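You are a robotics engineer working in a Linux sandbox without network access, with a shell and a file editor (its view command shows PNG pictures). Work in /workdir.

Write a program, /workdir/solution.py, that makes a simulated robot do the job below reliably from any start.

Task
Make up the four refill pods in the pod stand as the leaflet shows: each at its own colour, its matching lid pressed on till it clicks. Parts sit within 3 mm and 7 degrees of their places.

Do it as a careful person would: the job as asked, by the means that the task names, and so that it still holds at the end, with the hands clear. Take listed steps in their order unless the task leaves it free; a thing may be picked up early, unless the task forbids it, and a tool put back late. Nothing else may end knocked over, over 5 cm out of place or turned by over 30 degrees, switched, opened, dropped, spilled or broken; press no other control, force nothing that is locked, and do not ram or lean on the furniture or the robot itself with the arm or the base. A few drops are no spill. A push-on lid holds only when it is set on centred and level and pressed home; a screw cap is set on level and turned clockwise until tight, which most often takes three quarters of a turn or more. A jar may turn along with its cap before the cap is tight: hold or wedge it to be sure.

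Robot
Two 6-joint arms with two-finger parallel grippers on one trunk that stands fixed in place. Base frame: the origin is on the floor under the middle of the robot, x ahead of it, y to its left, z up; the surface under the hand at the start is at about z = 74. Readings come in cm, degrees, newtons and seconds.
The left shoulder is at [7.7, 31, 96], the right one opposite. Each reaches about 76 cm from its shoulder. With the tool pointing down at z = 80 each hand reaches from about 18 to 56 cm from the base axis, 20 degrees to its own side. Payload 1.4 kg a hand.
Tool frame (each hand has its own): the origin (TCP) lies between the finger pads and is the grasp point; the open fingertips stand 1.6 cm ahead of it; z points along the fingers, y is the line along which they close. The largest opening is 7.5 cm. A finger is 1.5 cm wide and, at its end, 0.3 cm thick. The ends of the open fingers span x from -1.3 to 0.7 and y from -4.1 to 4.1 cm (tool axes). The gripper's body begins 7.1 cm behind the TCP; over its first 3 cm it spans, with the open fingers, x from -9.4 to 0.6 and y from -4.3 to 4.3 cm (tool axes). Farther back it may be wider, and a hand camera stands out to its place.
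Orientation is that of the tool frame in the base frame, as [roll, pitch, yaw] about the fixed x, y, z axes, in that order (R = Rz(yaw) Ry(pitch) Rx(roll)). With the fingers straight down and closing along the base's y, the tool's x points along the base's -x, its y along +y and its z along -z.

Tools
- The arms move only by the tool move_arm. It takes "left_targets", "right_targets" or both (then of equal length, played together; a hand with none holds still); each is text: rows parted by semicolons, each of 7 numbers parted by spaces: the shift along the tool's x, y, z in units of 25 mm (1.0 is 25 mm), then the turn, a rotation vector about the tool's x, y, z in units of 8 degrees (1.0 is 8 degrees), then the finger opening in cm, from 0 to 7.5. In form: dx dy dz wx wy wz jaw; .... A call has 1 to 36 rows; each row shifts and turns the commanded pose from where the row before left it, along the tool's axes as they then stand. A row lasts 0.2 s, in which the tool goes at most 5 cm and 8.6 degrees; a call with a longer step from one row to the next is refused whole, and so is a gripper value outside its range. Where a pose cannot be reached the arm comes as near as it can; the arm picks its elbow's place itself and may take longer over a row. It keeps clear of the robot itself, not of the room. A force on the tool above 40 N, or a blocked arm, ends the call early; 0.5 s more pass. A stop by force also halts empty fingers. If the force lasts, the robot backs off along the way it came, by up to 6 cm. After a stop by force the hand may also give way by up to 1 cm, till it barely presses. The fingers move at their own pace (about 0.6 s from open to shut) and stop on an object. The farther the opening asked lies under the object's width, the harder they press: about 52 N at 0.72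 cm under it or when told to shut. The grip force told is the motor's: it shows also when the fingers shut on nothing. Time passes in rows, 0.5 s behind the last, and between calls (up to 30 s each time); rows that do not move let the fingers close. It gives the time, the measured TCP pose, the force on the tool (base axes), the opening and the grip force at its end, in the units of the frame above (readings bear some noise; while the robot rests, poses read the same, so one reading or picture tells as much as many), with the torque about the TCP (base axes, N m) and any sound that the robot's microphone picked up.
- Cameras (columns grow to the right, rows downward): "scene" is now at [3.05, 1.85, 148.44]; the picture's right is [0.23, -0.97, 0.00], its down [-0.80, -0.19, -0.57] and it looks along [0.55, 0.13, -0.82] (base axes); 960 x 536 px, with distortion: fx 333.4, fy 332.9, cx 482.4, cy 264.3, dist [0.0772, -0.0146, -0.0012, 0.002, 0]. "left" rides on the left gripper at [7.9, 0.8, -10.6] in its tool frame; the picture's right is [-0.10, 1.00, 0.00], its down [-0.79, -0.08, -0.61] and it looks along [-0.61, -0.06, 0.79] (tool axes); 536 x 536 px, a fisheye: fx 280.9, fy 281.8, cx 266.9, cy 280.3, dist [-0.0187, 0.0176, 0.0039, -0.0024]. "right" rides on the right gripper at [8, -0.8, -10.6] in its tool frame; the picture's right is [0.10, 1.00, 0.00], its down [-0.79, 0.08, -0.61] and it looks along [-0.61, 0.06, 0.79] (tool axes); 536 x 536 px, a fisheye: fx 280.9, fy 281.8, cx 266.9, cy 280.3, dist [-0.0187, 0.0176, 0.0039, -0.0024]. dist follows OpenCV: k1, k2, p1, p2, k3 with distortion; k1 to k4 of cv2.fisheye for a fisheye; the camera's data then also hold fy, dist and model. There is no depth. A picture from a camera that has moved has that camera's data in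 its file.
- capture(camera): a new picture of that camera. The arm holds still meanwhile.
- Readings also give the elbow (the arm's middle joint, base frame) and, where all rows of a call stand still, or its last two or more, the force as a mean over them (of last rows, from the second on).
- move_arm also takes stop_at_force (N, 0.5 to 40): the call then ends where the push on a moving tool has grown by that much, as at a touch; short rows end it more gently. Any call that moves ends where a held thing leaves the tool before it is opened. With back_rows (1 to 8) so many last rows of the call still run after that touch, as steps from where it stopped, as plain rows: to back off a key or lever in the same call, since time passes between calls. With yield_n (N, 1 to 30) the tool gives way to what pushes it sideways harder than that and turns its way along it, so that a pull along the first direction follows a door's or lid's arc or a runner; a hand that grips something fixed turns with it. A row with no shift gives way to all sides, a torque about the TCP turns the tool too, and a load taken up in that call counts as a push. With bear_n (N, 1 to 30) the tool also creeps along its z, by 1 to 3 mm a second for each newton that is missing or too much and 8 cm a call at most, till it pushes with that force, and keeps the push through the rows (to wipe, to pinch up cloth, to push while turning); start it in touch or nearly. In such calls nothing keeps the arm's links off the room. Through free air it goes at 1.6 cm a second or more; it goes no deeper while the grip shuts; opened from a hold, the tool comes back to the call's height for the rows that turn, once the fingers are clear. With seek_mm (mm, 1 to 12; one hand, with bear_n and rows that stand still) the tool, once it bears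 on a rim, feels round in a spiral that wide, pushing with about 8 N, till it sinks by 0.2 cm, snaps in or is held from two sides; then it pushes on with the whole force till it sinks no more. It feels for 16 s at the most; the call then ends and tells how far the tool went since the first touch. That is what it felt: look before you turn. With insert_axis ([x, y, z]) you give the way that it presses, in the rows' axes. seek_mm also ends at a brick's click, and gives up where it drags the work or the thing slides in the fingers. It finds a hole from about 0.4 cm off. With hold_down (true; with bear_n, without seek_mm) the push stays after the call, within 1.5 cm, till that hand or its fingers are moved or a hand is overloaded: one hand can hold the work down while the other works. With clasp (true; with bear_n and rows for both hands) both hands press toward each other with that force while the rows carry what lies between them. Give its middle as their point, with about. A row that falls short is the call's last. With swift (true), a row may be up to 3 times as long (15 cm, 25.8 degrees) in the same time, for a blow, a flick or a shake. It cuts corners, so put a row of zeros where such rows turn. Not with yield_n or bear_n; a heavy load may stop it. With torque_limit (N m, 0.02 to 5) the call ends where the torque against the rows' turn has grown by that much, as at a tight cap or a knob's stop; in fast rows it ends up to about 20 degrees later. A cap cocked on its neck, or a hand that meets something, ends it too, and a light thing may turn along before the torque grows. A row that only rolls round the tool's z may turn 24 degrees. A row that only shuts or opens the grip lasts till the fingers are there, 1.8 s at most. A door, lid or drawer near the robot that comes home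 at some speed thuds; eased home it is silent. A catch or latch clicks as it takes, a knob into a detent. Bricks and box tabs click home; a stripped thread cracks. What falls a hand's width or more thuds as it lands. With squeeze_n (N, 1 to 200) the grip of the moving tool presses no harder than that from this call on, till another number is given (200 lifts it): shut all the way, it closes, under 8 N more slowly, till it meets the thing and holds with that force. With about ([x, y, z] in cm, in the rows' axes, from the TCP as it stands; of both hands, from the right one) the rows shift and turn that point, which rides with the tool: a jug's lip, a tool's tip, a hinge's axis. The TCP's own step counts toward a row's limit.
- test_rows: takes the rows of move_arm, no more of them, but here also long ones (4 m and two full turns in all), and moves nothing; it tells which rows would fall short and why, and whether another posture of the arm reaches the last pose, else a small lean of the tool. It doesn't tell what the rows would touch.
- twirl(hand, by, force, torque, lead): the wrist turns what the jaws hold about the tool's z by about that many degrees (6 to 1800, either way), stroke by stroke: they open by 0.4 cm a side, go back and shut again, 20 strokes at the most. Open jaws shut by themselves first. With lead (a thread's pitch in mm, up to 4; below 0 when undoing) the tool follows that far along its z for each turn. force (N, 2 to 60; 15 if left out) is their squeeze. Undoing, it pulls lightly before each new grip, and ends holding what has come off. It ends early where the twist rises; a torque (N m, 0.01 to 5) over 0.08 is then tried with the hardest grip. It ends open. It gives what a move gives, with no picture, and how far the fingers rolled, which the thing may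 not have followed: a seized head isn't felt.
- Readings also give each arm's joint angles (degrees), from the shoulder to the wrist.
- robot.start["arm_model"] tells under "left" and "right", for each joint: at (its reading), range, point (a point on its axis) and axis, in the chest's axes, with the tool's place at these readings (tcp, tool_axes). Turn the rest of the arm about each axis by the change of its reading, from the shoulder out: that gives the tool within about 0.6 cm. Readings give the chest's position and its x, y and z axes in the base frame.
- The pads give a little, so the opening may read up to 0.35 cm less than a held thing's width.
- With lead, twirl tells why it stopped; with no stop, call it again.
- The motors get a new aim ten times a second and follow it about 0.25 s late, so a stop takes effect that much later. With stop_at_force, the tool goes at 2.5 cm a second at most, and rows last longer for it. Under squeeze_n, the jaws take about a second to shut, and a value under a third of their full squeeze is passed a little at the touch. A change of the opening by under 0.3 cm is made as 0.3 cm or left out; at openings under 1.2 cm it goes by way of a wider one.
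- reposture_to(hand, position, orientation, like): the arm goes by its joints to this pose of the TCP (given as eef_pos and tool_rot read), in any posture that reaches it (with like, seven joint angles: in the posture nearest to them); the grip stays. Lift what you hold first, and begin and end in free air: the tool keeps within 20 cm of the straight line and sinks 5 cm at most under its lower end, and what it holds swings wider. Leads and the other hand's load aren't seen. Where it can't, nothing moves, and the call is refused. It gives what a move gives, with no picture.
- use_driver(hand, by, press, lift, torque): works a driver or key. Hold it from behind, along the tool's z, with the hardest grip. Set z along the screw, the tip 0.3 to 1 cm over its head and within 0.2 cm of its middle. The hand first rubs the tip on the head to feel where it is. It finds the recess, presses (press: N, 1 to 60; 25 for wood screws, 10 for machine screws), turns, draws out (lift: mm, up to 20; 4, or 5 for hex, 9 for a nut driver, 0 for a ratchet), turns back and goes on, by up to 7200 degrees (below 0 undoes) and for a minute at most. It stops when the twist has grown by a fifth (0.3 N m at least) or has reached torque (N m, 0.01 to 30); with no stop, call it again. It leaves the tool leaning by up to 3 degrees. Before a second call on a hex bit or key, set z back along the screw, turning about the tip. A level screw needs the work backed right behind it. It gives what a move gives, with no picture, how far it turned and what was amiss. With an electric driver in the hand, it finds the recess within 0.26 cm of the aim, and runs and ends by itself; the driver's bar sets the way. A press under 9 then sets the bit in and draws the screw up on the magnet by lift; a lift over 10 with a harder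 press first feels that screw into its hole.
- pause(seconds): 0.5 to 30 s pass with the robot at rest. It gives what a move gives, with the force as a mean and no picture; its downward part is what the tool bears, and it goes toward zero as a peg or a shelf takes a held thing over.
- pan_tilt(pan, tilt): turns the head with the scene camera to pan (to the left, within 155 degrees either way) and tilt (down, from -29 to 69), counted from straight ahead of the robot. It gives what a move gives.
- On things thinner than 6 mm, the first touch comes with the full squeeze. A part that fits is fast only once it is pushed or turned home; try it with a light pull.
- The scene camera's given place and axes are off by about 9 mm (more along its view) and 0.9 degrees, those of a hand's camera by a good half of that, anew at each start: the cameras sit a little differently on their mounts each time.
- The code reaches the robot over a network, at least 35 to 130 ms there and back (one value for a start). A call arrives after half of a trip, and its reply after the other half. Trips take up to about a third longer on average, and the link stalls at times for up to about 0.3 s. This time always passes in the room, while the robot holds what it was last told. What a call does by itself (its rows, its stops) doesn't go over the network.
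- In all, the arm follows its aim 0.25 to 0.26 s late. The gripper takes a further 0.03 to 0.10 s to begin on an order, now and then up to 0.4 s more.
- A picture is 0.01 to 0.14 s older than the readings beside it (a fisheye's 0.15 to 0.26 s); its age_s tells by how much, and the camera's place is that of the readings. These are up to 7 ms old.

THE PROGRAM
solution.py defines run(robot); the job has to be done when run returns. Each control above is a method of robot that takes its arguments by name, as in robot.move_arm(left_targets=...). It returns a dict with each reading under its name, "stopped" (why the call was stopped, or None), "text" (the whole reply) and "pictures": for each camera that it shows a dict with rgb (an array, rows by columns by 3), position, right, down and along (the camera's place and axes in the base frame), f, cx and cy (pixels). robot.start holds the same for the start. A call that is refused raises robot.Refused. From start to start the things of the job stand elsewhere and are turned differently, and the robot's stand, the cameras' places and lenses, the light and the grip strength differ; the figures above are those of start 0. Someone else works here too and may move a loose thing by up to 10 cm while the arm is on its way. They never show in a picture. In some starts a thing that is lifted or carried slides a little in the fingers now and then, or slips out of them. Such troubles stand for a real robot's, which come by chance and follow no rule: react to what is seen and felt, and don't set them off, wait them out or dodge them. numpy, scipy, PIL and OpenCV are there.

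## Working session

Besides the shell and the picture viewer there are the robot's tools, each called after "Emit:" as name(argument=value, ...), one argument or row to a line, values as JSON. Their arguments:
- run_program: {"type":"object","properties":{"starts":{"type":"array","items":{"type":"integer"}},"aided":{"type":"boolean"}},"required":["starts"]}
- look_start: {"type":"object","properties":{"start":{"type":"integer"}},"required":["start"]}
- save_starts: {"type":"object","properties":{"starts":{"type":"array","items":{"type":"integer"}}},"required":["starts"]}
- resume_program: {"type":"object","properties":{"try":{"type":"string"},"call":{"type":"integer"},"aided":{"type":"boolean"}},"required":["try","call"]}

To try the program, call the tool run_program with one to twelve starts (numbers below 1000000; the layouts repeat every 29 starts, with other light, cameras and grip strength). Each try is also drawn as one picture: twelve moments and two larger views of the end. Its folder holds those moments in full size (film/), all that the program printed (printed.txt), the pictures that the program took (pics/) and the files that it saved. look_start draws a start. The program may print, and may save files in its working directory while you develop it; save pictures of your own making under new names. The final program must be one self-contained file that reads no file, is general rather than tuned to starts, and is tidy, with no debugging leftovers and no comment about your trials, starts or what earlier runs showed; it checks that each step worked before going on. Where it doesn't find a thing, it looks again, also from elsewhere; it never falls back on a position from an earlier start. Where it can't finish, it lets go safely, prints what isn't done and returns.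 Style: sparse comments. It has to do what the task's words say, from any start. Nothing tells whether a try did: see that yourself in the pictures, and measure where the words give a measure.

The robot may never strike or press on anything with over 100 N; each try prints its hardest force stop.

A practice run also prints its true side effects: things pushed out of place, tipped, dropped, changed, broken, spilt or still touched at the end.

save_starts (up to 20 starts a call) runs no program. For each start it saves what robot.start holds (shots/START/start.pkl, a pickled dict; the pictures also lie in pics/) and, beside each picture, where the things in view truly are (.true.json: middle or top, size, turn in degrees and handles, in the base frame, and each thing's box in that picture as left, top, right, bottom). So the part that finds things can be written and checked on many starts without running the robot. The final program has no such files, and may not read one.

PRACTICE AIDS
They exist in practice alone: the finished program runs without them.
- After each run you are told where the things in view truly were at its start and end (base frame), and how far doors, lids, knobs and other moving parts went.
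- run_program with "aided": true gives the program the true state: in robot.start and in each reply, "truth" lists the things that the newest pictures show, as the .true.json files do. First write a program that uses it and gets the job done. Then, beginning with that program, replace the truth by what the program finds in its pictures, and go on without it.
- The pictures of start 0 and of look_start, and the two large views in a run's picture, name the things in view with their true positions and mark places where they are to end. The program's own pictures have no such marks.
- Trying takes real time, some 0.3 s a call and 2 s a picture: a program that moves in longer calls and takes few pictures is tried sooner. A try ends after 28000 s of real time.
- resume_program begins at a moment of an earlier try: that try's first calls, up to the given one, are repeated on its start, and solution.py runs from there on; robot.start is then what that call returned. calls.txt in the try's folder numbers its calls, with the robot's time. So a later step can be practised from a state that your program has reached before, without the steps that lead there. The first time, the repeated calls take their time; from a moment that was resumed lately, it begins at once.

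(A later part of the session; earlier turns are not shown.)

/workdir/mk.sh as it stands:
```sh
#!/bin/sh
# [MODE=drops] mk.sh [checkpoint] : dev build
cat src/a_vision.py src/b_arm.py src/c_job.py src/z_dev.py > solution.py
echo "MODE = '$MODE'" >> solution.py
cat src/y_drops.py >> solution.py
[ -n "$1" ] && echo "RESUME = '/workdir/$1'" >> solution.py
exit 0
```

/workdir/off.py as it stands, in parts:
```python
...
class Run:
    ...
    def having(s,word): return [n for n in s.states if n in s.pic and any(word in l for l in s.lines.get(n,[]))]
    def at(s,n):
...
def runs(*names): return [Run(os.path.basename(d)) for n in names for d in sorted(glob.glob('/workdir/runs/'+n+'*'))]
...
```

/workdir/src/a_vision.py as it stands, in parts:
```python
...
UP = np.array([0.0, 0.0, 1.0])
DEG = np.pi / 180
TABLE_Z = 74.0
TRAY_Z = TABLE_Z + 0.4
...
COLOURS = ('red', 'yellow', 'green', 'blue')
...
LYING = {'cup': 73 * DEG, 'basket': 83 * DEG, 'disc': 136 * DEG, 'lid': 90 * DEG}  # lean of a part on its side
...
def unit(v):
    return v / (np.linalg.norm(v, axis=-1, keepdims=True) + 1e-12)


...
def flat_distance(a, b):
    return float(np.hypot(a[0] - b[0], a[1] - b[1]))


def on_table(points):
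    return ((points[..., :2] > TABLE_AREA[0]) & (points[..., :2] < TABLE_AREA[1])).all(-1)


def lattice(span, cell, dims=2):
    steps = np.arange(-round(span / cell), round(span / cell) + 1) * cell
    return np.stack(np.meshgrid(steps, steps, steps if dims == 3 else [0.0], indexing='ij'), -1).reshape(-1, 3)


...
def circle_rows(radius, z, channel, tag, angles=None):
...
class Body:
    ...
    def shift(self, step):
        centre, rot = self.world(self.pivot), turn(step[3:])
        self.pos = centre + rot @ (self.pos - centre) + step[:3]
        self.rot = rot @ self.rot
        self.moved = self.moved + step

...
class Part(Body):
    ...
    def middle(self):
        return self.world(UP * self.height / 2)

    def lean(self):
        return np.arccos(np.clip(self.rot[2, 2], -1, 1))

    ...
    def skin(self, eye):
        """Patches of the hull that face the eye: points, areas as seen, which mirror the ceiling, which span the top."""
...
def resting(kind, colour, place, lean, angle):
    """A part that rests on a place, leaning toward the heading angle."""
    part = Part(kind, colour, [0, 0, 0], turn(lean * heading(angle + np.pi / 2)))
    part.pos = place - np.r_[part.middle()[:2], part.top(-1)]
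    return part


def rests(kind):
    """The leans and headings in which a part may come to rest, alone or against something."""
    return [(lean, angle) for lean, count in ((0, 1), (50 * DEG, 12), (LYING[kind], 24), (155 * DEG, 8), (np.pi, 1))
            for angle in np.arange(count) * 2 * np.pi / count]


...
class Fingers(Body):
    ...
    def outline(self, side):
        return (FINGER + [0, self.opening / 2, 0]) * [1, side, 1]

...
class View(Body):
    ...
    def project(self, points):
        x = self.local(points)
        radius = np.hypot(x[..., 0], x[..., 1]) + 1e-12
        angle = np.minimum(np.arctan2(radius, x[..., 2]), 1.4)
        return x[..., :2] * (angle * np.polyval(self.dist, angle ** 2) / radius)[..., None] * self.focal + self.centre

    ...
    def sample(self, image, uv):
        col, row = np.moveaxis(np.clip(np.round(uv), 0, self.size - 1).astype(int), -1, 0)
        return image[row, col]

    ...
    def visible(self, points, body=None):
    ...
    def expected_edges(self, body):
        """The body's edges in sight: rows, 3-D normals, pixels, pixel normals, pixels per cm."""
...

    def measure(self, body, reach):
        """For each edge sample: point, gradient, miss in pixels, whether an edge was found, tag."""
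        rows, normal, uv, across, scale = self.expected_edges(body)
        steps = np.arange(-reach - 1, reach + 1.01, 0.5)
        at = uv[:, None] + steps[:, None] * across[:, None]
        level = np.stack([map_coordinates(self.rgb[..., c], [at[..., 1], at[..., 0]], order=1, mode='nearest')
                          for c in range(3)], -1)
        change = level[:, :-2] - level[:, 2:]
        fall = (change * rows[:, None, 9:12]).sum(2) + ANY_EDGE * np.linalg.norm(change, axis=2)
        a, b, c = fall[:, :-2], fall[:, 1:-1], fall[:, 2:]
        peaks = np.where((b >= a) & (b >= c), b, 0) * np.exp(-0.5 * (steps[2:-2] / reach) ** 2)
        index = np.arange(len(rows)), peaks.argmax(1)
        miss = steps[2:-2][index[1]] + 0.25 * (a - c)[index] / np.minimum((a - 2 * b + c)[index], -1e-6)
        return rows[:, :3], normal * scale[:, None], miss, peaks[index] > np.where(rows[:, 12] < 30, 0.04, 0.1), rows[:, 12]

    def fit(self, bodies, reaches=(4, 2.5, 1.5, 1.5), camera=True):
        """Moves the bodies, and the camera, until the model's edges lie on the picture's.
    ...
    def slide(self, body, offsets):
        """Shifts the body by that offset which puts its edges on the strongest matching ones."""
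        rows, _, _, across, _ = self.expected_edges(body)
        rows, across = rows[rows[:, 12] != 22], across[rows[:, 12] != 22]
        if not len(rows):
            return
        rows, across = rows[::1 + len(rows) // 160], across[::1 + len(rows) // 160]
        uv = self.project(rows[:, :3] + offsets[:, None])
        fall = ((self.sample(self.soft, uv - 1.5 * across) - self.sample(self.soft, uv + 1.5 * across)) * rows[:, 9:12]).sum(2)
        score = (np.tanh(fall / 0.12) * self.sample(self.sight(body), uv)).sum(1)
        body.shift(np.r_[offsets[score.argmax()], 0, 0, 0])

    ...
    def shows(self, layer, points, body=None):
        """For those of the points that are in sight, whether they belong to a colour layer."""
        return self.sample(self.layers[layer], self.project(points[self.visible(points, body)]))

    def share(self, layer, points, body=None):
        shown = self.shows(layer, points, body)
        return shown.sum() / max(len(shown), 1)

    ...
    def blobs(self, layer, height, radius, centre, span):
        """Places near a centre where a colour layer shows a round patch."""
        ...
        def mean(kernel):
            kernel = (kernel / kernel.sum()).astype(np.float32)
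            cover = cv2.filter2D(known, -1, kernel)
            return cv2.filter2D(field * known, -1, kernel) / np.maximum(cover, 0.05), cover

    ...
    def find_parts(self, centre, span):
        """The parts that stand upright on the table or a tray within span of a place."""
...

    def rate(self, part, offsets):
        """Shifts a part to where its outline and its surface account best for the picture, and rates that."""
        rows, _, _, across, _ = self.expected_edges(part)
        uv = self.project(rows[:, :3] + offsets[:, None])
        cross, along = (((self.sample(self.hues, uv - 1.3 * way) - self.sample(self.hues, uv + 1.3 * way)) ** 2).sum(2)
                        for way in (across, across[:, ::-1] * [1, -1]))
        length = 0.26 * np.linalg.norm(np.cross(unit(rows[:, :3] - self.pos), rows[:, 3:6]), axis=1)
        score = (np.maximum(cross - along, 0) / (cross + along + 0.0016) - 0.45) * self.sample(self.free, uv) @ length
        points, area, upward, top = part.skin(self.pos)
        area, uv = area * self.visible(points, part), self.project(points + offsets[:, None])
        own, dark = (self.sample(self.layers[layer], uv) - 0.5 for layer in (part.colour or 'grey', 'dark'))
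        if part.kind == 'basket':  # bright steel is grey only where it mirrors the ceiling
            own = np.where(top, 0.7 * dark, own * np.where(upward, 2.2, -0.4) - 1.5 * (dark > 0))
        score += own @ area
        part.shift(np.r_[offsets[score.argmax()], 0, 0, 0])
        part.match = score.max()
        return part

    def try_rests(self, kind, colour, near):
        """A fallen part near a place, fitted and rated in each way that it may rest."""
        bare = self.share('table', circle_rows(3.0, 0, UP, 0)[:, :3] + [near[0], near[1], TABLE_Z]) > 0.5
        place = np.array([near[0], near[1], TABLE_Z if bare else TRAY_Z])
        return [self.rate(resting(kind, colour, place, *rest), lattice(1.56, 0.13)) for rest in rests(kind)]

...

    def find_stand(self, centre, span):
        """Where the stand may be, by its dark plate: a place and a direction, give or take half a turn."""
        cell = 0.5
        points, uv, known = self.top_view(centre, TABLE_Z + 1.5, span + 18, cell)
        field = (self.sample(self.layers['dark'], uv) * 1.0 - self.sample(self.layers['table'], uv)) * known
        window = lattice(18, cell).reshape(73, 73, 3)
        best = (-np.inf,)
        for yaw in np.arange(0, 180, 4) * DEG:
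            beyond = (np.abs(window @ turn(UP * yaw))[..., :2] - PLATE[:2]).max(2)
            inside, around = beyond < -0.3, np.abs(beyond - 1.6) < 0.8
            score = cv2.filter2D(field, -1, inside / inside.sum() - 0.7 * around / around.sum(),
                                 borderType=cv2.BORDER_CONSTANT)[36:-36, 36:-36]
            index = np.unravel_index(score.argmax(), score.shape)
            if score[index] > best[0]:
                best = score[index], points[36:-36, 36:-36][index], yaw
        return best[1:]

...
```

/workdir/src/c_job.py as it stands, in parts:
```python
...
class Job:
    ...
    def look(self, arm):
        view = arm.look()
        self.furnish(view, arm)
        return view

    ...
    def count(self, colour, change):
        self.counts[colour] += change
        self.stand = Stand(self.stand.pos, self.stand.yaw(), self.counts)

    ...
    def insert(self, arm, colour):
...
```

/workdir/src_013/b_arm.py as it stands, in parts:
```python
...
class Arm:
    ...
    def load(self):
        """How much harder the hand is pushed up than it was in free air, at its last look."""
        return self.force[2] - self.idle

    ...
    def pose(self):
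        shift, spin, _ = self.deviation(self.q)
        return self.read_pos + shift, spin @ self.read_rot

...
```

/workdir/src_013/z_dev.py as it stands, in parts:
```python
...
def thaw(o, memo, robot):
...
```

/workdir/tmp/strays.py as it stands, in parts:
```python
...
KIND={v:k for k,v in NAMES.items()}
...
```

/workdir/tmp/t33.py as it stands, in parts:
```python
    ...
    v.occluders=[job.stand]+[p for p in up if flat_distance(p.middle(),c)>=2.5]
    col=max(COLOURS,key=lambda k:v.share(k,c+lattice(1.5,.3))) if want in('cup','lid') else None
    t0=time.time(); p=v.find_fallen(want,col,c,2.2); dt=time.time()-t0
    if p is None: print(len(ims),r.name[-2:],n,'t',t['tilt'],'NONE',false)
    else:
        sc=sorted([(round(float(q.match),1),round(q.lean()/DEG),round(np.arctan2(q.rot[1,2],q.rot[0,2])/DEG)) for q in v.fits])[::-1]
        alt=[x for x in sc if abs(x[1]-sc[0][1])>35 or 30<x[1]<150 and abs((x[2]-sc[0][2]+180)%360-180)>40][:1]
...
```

```bash
cd /workdir && export OMP_NUM_THREADS=1 OPENBLAS_NUM_THREADS=1 && python - <<'E'
s=open('src/a_vision.py').read()
def rep(a,b):
    global s
    assert s.count(a)==1,(s.count(a),a)
    s=s.replace(a,b)
rep("""        rows, _, _, across, _ = self.expected_edges(part)
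        uv =""","""        rows, across = self.outline(part)
        uv =""")
rep("""        rows, _, _, across, _ = self.expected_edges(body)
        rows, across = rows[rows[:, 12] != 22], across[rows[:, 12] != 22]
""","""        rows, across = self.outline(body)
""")
rep("""    def measure(self, body, reach):
""","""    def outline(self, body):
        \"\"\"The rows and pixel normals of the edges in sight, leaving out the holes of discs.\"\"\"
        rows, _, _, across, _ = self.expected_edges(body)
        return rows[rows[:, 12] != 22], across[rows[:, 12] != 22]

    def measure(self, body, reach):
""")
open('src/a_vision.py','w').write(s)
E
./mk.sh; cat > tmp/t38.py <<'E'
import sys,time; sys.path.insert(0,'/workdir')
from off import *
for r in runs(*sys.argv[1:]):
    N=[n for n in r.having('parts') if r.at(n)[1].pose()[0][2]>90]
    for n in N[:4]:
        job,arm=r.at(n); v=job.look(arm); c=arm.pose()[0]
        up=v.find_parts(c,20); v.occluders=[job.stand]+up+[p for p in job.loose if all(flat_distance(p.pos,q.pos)>3 for q in up)]
        if up: v.fit(up,(2.5,1.5,1.5))
        t0=time.time(); out=[]
        for kind,col in (('basket',None),('disc',None),('cup','red'),('lid','green'),('cup','yellow'),('cup','blue')):
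            for pk in v.blobs(col or 'grey',0.8 if kind=='disc' else 2.7,1.3,c,20):
                if v.visible(pk[None])[0] and on_table(pk):
                    p=max(v.try_rests(kind,col,pk),key=lambda p:p.match); t=[t['name'] for t in r.truth if flat_distance(t['centre'],p.middle())<3]
                    out.append('%s %.0f %.0f l%d s%.1f %s'%(p,*p.middle()[:2],p.lean()/DEG,p.match,t or ''))
        print(r.name,n,'%.0fs'%(time.time()-t0),' | '.join(out),flush=True)
E
(timeout 550 python tmp/t38.py 013_start6 013_start14 011_start8 > tmp/o1.txt 2>&1 &  timeout 550 python tmp/t38.py 013_start2 > tmp/o2.txt 2>&1; wait); cat tmp/o1.txt tmp/o2.txt
```

```text
013_start6 6 21s red cup 51 45 l0 s17.7 ['pod cup'] | red cup 51 45 l0 s16.5 ['pod cup'] | green lid 43 52 l155 s14.1 ['pod cup'] | green lid 43 52 l155 s12.2 ['pod cup'] | yellow cup 42 67 l0 s15.5 ['pod cup'] | yellow cup 42 67 l0 s18.3 ['pod cup'] | blue cup 50 60 l0 s14.3 ['pod cup']
013_start6 153 67s basket 49 -26 l180 s6.4 ['spreader disc'] | basket 41 -1 l180 s5.5  | basket 42 -19 l155 s9.5 ['spreader disc'] | basket 48 -12 l155 s5.9  | basket 62 -7 l83 s7.1  | disc 50 -11 l180 s7.2 ['spreader disc'] | disc 42 2 l180 s8.1 ['spreader disc'] | red cup 44 -27 l50 s18.0 ['pod lid'] | red cup 43 -26 l0 s17.7 ['pod lid'] | red cup 44 -27 l50 s17.5 ['pod lid'] | green lid 42 -12 l155 s15.9 ['pod lid'] | green lid 42 -12 l155 s13.6 ['pod lid'] | yellow cup 49 -4 l0 s17.9 ['pod lid'] | yellow cup 49 -4 l0 s14.6 ['pod lid'] | yellow cup 49 -4 l49 s17.8 ['pod lid'] | yellow cup 49 -5 l50 s15.5 ['pod lid'] | blue cup 50 -19 l0 s17.6  | blue cup 50 -19 l0 s16.0  | blue cup 50 -19 l0 s15.9 
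013_start14 6 29s red cup 49 43 l0 s21.2 ['pod cup'] | red cup 49 43 l0 s18.1 ['pod cup'] | green lid 42 51 l155 s13.1 ['pod cup'] | green lid 43 51 l155 s14.8 ['pod cup'] | yellow cup 44 67 l0 s15.7 ['pod cup'] | yellow cup 44 67 l0 s17.6 ['pod cup'] | blue cup 51 58 l0 s13.4 ['pod cup']
013_start14 156 70s basket 49 -25 l155 s7.0 ['spreader disc'] | basket 42 -17 l155 s8.8 ['spreader disc'] | basket 49 -12 l180 s5.2  | basket 42 -5 l180 s7.2 ['spreader disc'] | disc 50 -25 l180 s7.8 ['spreader disc'] | disc 50 -10 l180 s7.5 ['spreader disc'] | red cup 42 -25 l0 s17.6 ['pod lid'] | red cup 43 -25 l0 s17.2 ['pod lid'] | red cup 43 -25 l0 s17.1 ['pod lid'] | green lid 43 -10 l155 s15.6 ['pod lid'] | green lid 43 -10 l49 s12.6 ['pod lid'] | yellow cup 51 -4 l0 s18.1 ['pod lid'] | yellow cup 51 -4 l49 s13.9 ['pod lid'] | yellow cup 51 -4 l73 s11.4 ['pod lid'] | blue cup 50 -18 l0 s17.7  | blue cup 50 -18 l0 s16.0  | blue cup 50 -17 l0 s15.0 
011_start8 4 58s basket 36 68 l83 s6.5  | basket 38 67 l50 s5.4  | basket 47 68 l50 s6.9  | basket 42 67 l50 s5.3  | basket 49 68 l50 s6.6  | basket 40 67 l50 s7.0  | basket 54 67 l83 s2.6  | disc 41 66 l136 s3.4  | disc 45 66 l136 s4.2  | disc 39 65 l136 s3.9  | disc 50 66 l136 s4.4  | disc 43 66 l136 s4.4  | red cup 56 34 l0 s14.9 ['pod cup'] | red cup 56 34 l0 s19.4 ['pod cup'] | green lid 48 40 l155 s12.5 ['pod cup'] | green lid 48 40 l155 s15.4 ['pod cup'] | yellow cup 45 55 l0 s17.6 ['pod cup'] | blue cup 54 49 l0 s17.1 ['pod cup']
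011_start8 136 70s basket 53 -33 l180 s6.3  | basket 46 -26 l180 s8.0 ['spreader disc'] | basket 46 -13 l155 s7.4 ['spreader disc'] | basket 53 -20 l180 s5.9  | disc 55 -34 l180 s7.4 ['spreader disc'] | disc 55 -19 l180 s7.4 ['spreader disc'] | red cup 48 -34 l0 s18.9 ['pod lid'] | red cup 48 -34 l0 s15.6 ['pod lid'] | red cup 48 -34 l0 s18.2 ['pod lid'] | red cup 48 -34 l0 s16.3 ['pod lid'] | green lid 47 -19 l155 s17.6 ['pod lid'] | green lid 48 -20 l155 s13.8 ['pod lid'] | green lid 47 -19 l155 s12.2 ['pod lid'] | yellow cup 54 -12 l49 s17.6 ['pod lid'] | yellow cup 54 -12 l0 s15.2 ['pod lid'] | yellow cup 54 -12 l50 s17.7 ['pod lid'] | yellow cup 54 -12 l0 s18.5 ['pod lid'] | blue cup 54 -27 l50 s15.6  | blue cup 55 -26 l50 s14.8  | blue cup 55 -27 l0 s16.4 
011_start8 159 6s basket 33 3 l155 s13.6 ['spreader disc'] | disc 33 3 l155 s10.4 ['spreader disc']
013_start26 6 52s basket 36 68 l83 s4.7  | basket 50 68 l50 s5.9  | basket 45 68 l50 s5.3  | basket 39 68 l50 s4.8  | basket 48 68 l50 s5.4  | basket 41 68 l50 s5.4  | basket 54 68 l50 s6.8  | basket 49 47 l83 s0.6  | disc 43 66 l136 s4.0  | disc 46 66 l136 s4.4  | disc 40 66 l136 s3.7  | disc 50 66 l136 s4.7  | disc 36 66 l136 s4.4  | disc 51 48 l155 s3.6 ['pod cup'] | red cup 53 32 l0 s15.7 ['pod cup'] | green lid 45 40 l50 s12.8 ['pod cup'] | green lid 46 40 l155 s15.6 ['pod cup'] | yellow cup 45 55 l0 s16.9 ['pod cup'] | yellow cup 45 55 l0 s20.3 ['pod cup'] | blue cup 53 47 l0 s17.1 ['pod cup']
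013_start26 163 82s basket 49 -33 l180 s6.0 ['spreader disc'] | basket 42 -27 l180 s9.6 ['spreader disc'] | basket 42 -14 l180 s7.4 ['spreader disc'] | basket 49 -20 l155 s7.7 ['spreader disc'] | disc 51 -35 l180 s7.0 ['spreader disc'] | red cup 43 -34 l0 s18.1 ['pod lid'] | red cup 43 -34 l0 s15.5 ['pod lid'] | red cup 43 -35 l0 s17.3 ['pod lid'] | red cup 43 -34 l0 s17.9 ['pod lid'] | green lid 43 -20 l155 s16.2 ['pod lid'] | green lid 43 -20 l155 s14.4 ['pod lid'] | green lid 44 1 l50 s2.8  | green lid 43 1 l50 s2.2  | yellow cup 50 -13 l0 s18.9 ['pod lid'] | yellow cup 50 -13 l0 s16.0 ['pod lid'] | yellow cup 50 -13 l0 s17.3 ['pod lid'] | yellow cup 37 2 l50 s4.1  | blue cup 50 -27 l155 s17.6  | blue cup 50 -27 l0 s14.9  | blue cup 50 -27 l0 s17.2 
013_start27 6 80s basket 59 63 l83 s5.4  | basket 31 63 l83 s8.5  | basket 51 63 l83 s3.7  | basket 32 62 l83 s5.4  | basket 47 62 l83 s5.1  | basket 41 63 l83 s5.8  | basket 50 62 l83 s5.4  | basket 37 63 l83 s6.2  | disc 30 64 l136 s3.8  | disc 53 63 l136 s2.1  | disc 59 63 l155 s3.0  | disc 34 61 l136 s2.2  | disc 43 62 l155 s2.0  | disc 32 62 l155 s3.3  | disc 49 62 l155 s2.6  | disc 45 62 l155 s2.3  | red cup 53 31 l0 s16.5 ['pod cup'] | red cup 53 31 l0 s18.8 ['pod cup'] | green lid 43 36 l155 s12.3 ['pod cup'] | green lid 44 36 l155 s13.4 ['pod cup'] | yellow cup 39 51 l0 s19.4 ['pod cup'] | yellow cup 39 51 l0 s19.4 ['pod cup'] | yellow cup 39 51 l0 s20.8 ['pod cup'] | blue cup 49 46 l0 s20.8 ['pod cup'] | blue cup 48 45 l0 s18.5 ['pod cup']
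013_start27 141 0s 
013_start27 162 65s basket 49 -37 l180 s6.9  | basket 43 -31 l180 s8.5 ['spreader disc'] | basket 49 -24 l155 s6.7 ['spreader disc'] | basket 41 -19 l155 s7.3 ['spreader disc'] | disc 44 -32 l180 s8.0 ['spreader disc'] | disc 50 -24 l180 s7.4 ['spreader disc'] | disc 51 -39 l180 s6.9 ['spreader disc'] | red cup 44 -39 l50 s17.5 ['pod lid'] | red cup 44 -39 l0 s16.2 ['pod lid'] | green lid 43 -25 l155 s15.7 ['pod lid'] | green lid 43 -24 l155 s13.9 ['pod lid'] | yellow cup 50 -17 l0 s16.7 ['pod lid'] | yellow cup 50 -17 l0 s16.1 ['pod lid'] | yellow cup 50 -17 l0 s16.0 ['pod lid'] | blue cup 50 -32 l0 s17.7  | blue cup 50 -31 l0 s15.3  | blue cup 50 -31 l0 s17.5 
013_start28 6 34s basket 62 48 l83 s9.2  | basket 63 43 l50 s8.4  | basket 63 48 l83 s9.3  | basket 63 42 l83 s6.9  | disc 64 48 l135 s4.4  | disc 64 42 l50 s4.5  | disc 63 46 l180 s3.5  | red cup 51 42 l0 s17.8 ['pod cup'] | green lid 43 49 l155 s15.9 ['pod cup'] | green lid 43 49 l155 s12.2 ['pod cup'] | yellow cup 41 65 l0 s16.1 ['pod cup'] | yellow cup 41 65 l0 s18.2 ['pod cup'] | blue cup 49 58 l0 s16.2 ['pod cup']
013_start28 150 62s basket 41 -5 l180 s7.5  | basket 49 -24 l155 s7.0 ['spreader disc'] | basket 43 -18 l155 s9.1 ['spreader disc'] | basket 50 -11 l50 s5.2 ['spreader disc'] | disc 51 -24 l180 s7.9 ['spreader disc'] | disc 51 -10 l180 s6.0 ['spreader disc'] | red cup 43 -25 l0 s18.3 ['pod lid'] | red cup 43 -25 l0 s18.0 ['pod lid'] | red cup 43 -25 l0 s17.8 ['pod lid'] | green lid 42 -10 l155 s16.0 ['pod lid'] | green lid 42 -10 l155 s13.4 ['pod lid'] | yellow cup 50 -4 l0 s18.7 ['pod lid'] | yellow cup 50 -3 l49 s14.5 ['pod lid'] | yellow cup 50 -4 l50 s12.1 ['pod lid'] | blue cup 50 -17 l0 s18.7  | blue cup 50 -17 l0 s16.5  | blue cup 50 -17 l0 s16.1 
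```

```bash
cd /workdir && export OMP_NUM_THREADS=1 OPENBLAS_NUM_THREADS=1 && python - <<'E'
s=open('src/a_vision.py').read()
def rep(a,b):
    global s
    assert s.count(a)==1,(s.count(a),a)
    s=s.replace(a,b)
i=s.index("    def rate("); j=s.index("    def find_stand")
s=s[:i]+'''    def blank(self, parts):
        """Leaves the pixels of these parts out of all further search."""
        self.free = self.free.copy()
        for part in parts:
            points = part.middle() + 1.12 * (part.skin(self.pos)[0] - part.middle())
            cv2.fillConvexPoly(self.free, cv2.convexHull(np.round(self.project(points)).astype(np.int32)), 0)

    def rate(self, part, offsets):
        """Shifts a part to where its outline and its surface account best for the picture, and rates that."""
        rows, across = self.outline(part)
        uv = self.project(rows[:, :3] + offsets[:, None])
        cross, along = (((self.sample(self.hues, uv - 1.3 * way) - self.sample(self.hues, uv + 1.3 * way)) ** 2).sum(2)
                        for way in (across, across[:, ::-1] * [1, -1]))
        length = 0.26 * np.linalg.norm(np.cross(unit(rows[:, :3] - self.pos), rows[:, 3:6]), axis=1)
        score = (np.maximum(cross - along, 0) / (cross + along + 0.0016) - 0.45) * self.sample(self.free, uv) @ length
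        points, area, upward, top = part.skin(self.pos)
        uv = self.project(points + offsets[:, None])
        own, dark = (self.sample(self.layers[layer], uv) - 0.5 for layer in (part.colour or 'grey', 'dark'))
        if part.kind == 'basket':  # bright steel is grey only where it mirrors the ceiling
            own = np.where(top, 0.7 * dark, own * np.where(upward, 2.2, -0.4) - 1.5 * (dark > 0))
        score += own * self.sample(self.free, uv) @ area
        part.shift(np.r_[offsets[score.argmax()], 0, 0, 0])
        part.match = score.max()
        return part

    def try_rests(self, kind, colour, near):
        """A fallen part near a place, fitted and rated in each way that it may rest."""
        bare = self.share('table', circle_rows(3.0, 0, UP, 0)[:, :3] + [near[0], near[1], TABLE_Z]) > 0.5
        place = np.array([near[0], near[1], TABLE_Z if bare else TRAY_Z])
        parts = [self.rate(resting(kind, colour, place, *rest), lattice(1.56, 0.13)) for rest in rests(kind)]
        for part in parts:
            part.match -= 1.5 * (min(abs(part.lean() - lean) for lean in (0, LYING[kind], np.pi)) > DEG)
        return parts

    def find_fallen(self, kind, colour, centre, span):
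        """A part that has fallen, however it lies, or None."""
        around, fits = circle_rows(3.8, 0, UP, 0)[:, :3], []
        for peak in self.blobs(colour or 'grey', 0.8 if kind == 'disc' else 2.7, 1.3, centre, span):
            if on_table(peak) and self.share(colour or 'grey', peak + around) < 0.15 and \\
                    all(flat_distance(peak, part.middle()) > 1.5 for part in fits):
                fits.append(max(self.try_rests(kind, colour, peak), key=lambda part: part.match))
        return max([part for part in fits if part.match > (9 if colour else 3.5)], key=lambda part: part.match, default=None)

'''+s[j:]
open('src/a_vision.py','w').write(s)
s=open('tmp/t33.py').read()
s=s.replace("    col=max(","    v.blank(v.occluders[1:])\n    col=max(")
s=s.replace("        sc=sorted(","        v.fits=v.try_rests(want,col,p.middle())\n        sc=sorted(").replace("p=v.find_fallen(want,col,c,2.2)","p=v.find_fallen(want,col,c,3.0)")
open('tmp/t33.py','w').write(s)
E
./mk.sh; cat > tmp/t38.py <<'E'
import sys,time; sys.path.insert(0,'/workdir')
from off import *
for r in runs(*sys.argv[1:]):
    N=[n for n in r.having('parts') if r.at(n)[1].pose()[0][2]>90]
    for n in N[:3]:
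        job,arm=r.at(n); v=job.look(arm); c=arm.pose()[0]
        up=v.find_parts(c,20); v.occluders=[job.stand]+up+[p for p in job.loose if all(flat_distance(p.pos,q.pos)>3 for q in up)]
        if up: v.fit(up,(2.5,1.5,1.5))
        t0=time.time(); out=[]; v.blank(v.occluders[1:])
        for kind,col in (('basket',None),('disc',None),('cup','red'),('lid','green'),('cup','yellow'),('cup','blue')):
            p=v.find_fallen(kind,col,c,20)
            if p:
                t=[t['name'] for t in r.truth if flat_distance(t['centre'],p.middle())<3]
                out.append('%s %.0f %.0f l%d s%.1f %s'%(p,*p.middle()[:2],p.lean()/DEG,p.match,t or ''))
        print(r.name[4:],n,'%.0fs'%(time.time()-t0),' | '.join(out),flush=True)
E
(timeout 550 python tmp/t38.py 013 011_start8 011_start5 011_start9 011_start1 > tmp/o1.txt 2>&1 &  timeout 550 python tmp/t33.py a basket cup disc > tmp/o2.txt 2>&1; wait); paste -d';' - - - - < tmp/o1.txt; cut -d' ' -f1,4- tmp/o2.txt | paste -d';' - - -
```

```text
start14 6 0s ;start14 156 1s ;start26 6 1s ;start26 163 3s 
start27 6 1s ;start27 141 0s ;start27 162 6s basket 49 -37 l180 s6.9  | disc 51 -39 l180 s6.9 ['spreader disc'];start28 6 0s 
start28 150 5s basket 49 -24 l180 s5.6 ['spreader disc'] | disc 51 -24 l180 s7.9 ['spreader disc'];start6 6 0s ;start6 153 0s ;start8 4 0s 
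start8 136 5s basket 53 -20 l180 s6.1  | disc 55 -19 l180 s7.4 ['spreader disc'];start8 159 0s ;start5 4 0s ;start5 124 0s 
start9 4 0s ;start9 138 0s ;start11 4 0s ;start11 124 0s 
start12 4 1s ;start12 139 11s basket 48 -16 l180 s6.0 ['spreader disc'] | disc 50 -15 l180 s7.2 ['spreader disc'];start14 4 0s ;start14 139 7s basket 49 -12 l180 s5.4  | disc 50 -10 l180 s7.3 ['spreader disc']
start15 4 0s ;start15 135 6s basket 48 -11 l180 s5.6  | disc 50 -10 l180 s7.6 ['spreader disc'];start17 4 0s ;start17 138 6s basket 48 -15 l180 s5.9 ['spreader disc'] | disc 50 -14 l180 s7.5 ['spreader disc']
start18 4 0s ;start18 129 6s basket 51 -16 l180 s6.1  | disc 53 -15 l180 s7.7 ['spreader disc'];start19 4 0s ;start19 125 3s disc 49 -15 l180 s7.5 ['spreader disc']
0 t83 e0.2 7.3 83 -120 | 5.3 83 60 ;1 t83 e0.4 7.0 83 -120 | 6.9 83 60 ;2 t 83 NONE []
3 t 83 NONE [];4 t 180 NONE [];5 t 180 NONE []
6 t 180 NONE [];7 t 180 NONE [];8 t53 e0.8 4.7 83 75 | 3.8 180 0 
9 t53 e0.8 4.1 83 60 | 2.5 155 -45 ;10 t53 e0.2 4.7 83 60 | 3.8 155 0 ;11 t 53 NONE []
12 t180 e0.4 10.7 180 0 | 10.5 136 60 ;13 t180 e0.5 9.0 180 0 | 7.5 0 0 ;14 t180 e0.5 10.0 180 0 | 9.1 136 75 
15 t180 e0.5 8.1 180 0 | 7.0 0 0 ;16 t74 e0.3 17.9 73 -150 | 12.1 50 120 ;17 t74 e0.1 15.1 73 -150 | 8.5 155 -135 
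18 t74 e0.3 14.8 73 -150 | 11.1 155 -135 ;19 t146 e1.2 7.1 83 -45 | 6.9 155 0 ;20 t74 e0.0 16.5 73 -150 | 12.4 73 120 
21 t 180 NONE [];22 t 180 NONE [];23 t180 e0.1 4.4 180 0 | -0.5 83 -135 
24 t180 e0.3 17.8 180 0 | 15.6 0 0 ;25 t180 e0.4 14.8 180 0 | 13.4 0 0 ;26 t166 e0.7 18.1 180 0 | 17.7 0 0 
27 t180 e0.2 13.9 180 0 | 12.6 0 0 ;28 t 166 NONE [];29 t 180 NONE []
30 t166 e0.6 18.5 0 0 | 17.9 180 0 ;31 t 166 NONE [];32 t83 e0.3 9.2 83 90 | 7.3 83 -105 
33 t83 e0.5 6.9 83 75 | 5.4 83 -120 ;34 t83 e0.3 6.8 83 90 | 6.0 83 -90 ;35 t83 e0.3 7.9 83 90 | 7.0 155 90 
36 t83 e0.1 8.4 83 75 | 6.2 83 -105 ;37 t83 e0.1 7.2 83 75 | 6.1 83 -90 ;38 t83 e0.2 7.5 83 75 | 5.9 83 -90 
39 t83 e0.1 10.6 83 75 | 5.2 83 -105 ;40 t83 e0.1 7.9 83 -120 | 0.1 83 60 ;41 t83 e0.1 9.3 83 -120 | 6.1 83 60 
42 t 83 NONE [];43 t 83 NONE [];44 t83 e0.1 6.5 83 -120 | 4.6 83 60 
45 t83 e0.9 5.6 83 -135 | 5.5 155 45 ;46 t 83 NONE [];47 t83 e0.4 9.3 83 30 | 5.8 180 0 
48 t83 e0.2 7.5 83 -135 | 5.3 83 60 ;49 t 83 NONE [];50 t 83 NONE []
51 t 83 NONE [];52 t83 e1.2 5.7 180 0 | 5.4 83 -135 ;53 t 83 NONE []
54 t83 e0.3 8.9 83 30 | 5.0 83 -165 ;55 t83 e0.4 10.1 83 15 | 6.1 155 45 ;56 t 74 NONE []
57 t 74 NONE [];58 t 74 NONE [];59 t 74 NONE []
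60 t 83 NONE [];61 t83 e0.1 7.7 83 105 | 6.0 83 -90 ;62 t 83 NONE []
63 t 83 NONE [];0.013274431228637695;
```

```bash
cd /workdir && export OMP_NUM_THREADS=1 OPENBLAS_NUM_THREADS=1 && cat > tmp/t39.py <<'E'
import sys,time; sys.path.insert(0,'/workdir'); sys.path.insert(0,'/workdir/tmp')
from strays import *
R={}; around=circle_rows(3.8,0,UP,0)[:,:3]
for i,(name,n,t,c,up,vp,vr) in enumerate(pickle.load(open('/workdir/tmp/strays.pkl','rb'))):
    if i not in (2,3,4,5,11,21,22,28,29,46,49,50,56,57,58,60,62,63): continue
    want=KIND[t['name']]
    r=R.get(name) or R.setdefault(name,Run(name)); job,arm=r.at(n); v=job.look(arm); v.pos,v.rot=vp,vr; up=thaw(up,{},None)
    v.occluders=[job.stand]+[p for p in up if flat_distance(p.middle(),c)>=2.5]; v.blank(v.occluders[1:])
    col=max(COLOURS,key=lambda k:v.share(k,c+lattice(1.5,.3))) if want in('cup','lid') else None
    print(i,want,col,[(round(flat_distance(p,c),1),round(float(v.share(col or 'grey',p+around)),2),round(float(np.mean(v.shows(col or 'grey',p+around)>0.7)),2)) for p in v.blobs(col or 'grey',2.7,1.3,c,3)])
E
python tmp/t39.py
```

```text
2 basket None [(0.6, 0.19, 0.0)]
3 basket None [(0.2, 0.16, 0.0)]
4 basket None [(0.4, 0.21, 0.0)]
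5 basket None [(0.4, 0.24, 0.0)]
11 basket None [(0.4, 0.05, 0.0)]
21 basket None [(0.6, 0.2, 0.0)]
22 basket None [(1.3, 0.15, 0.0)]
28 cup yellow [(1.3, 0.25, 0.25), (2.0, 0.18, 0.18), (2.0, 0.3, 0.3)]
29 cup blue [(1.1, 0.21, 0.21), (1.9, 0.16, 0.16)]
46 basket None [(0.2, 0.18, 0.03)]
49 basket None [(0.3, 0.19, 0.05)]
50 basket None [(1.2, 0.15, 0.11)]
56 cup yellow [(1.1, 0.22, 0.22), (2.3, 0.23, 0.23), (1.6, 0.18, 0.18)]
57 cup yellow [(1.9, 0.34, 0.34), (3.0, 0.29, 0.29), (1.6, 0.43, 0.43), (1.7, 0.78, 0.78)]
58 cup yellow [(1.3, 0.23, 0.23), (2.2, 0.19, 0.19), (1.5, 0.24, 0.24)]
60 basket None [(0.4, 0.17, 0.0), (2.2, 0.27, 0.09)]
62 basket None [(0.6, 0.17, 0.0)]
63 basket None [(0.9, 0.21, 0.0)]
```

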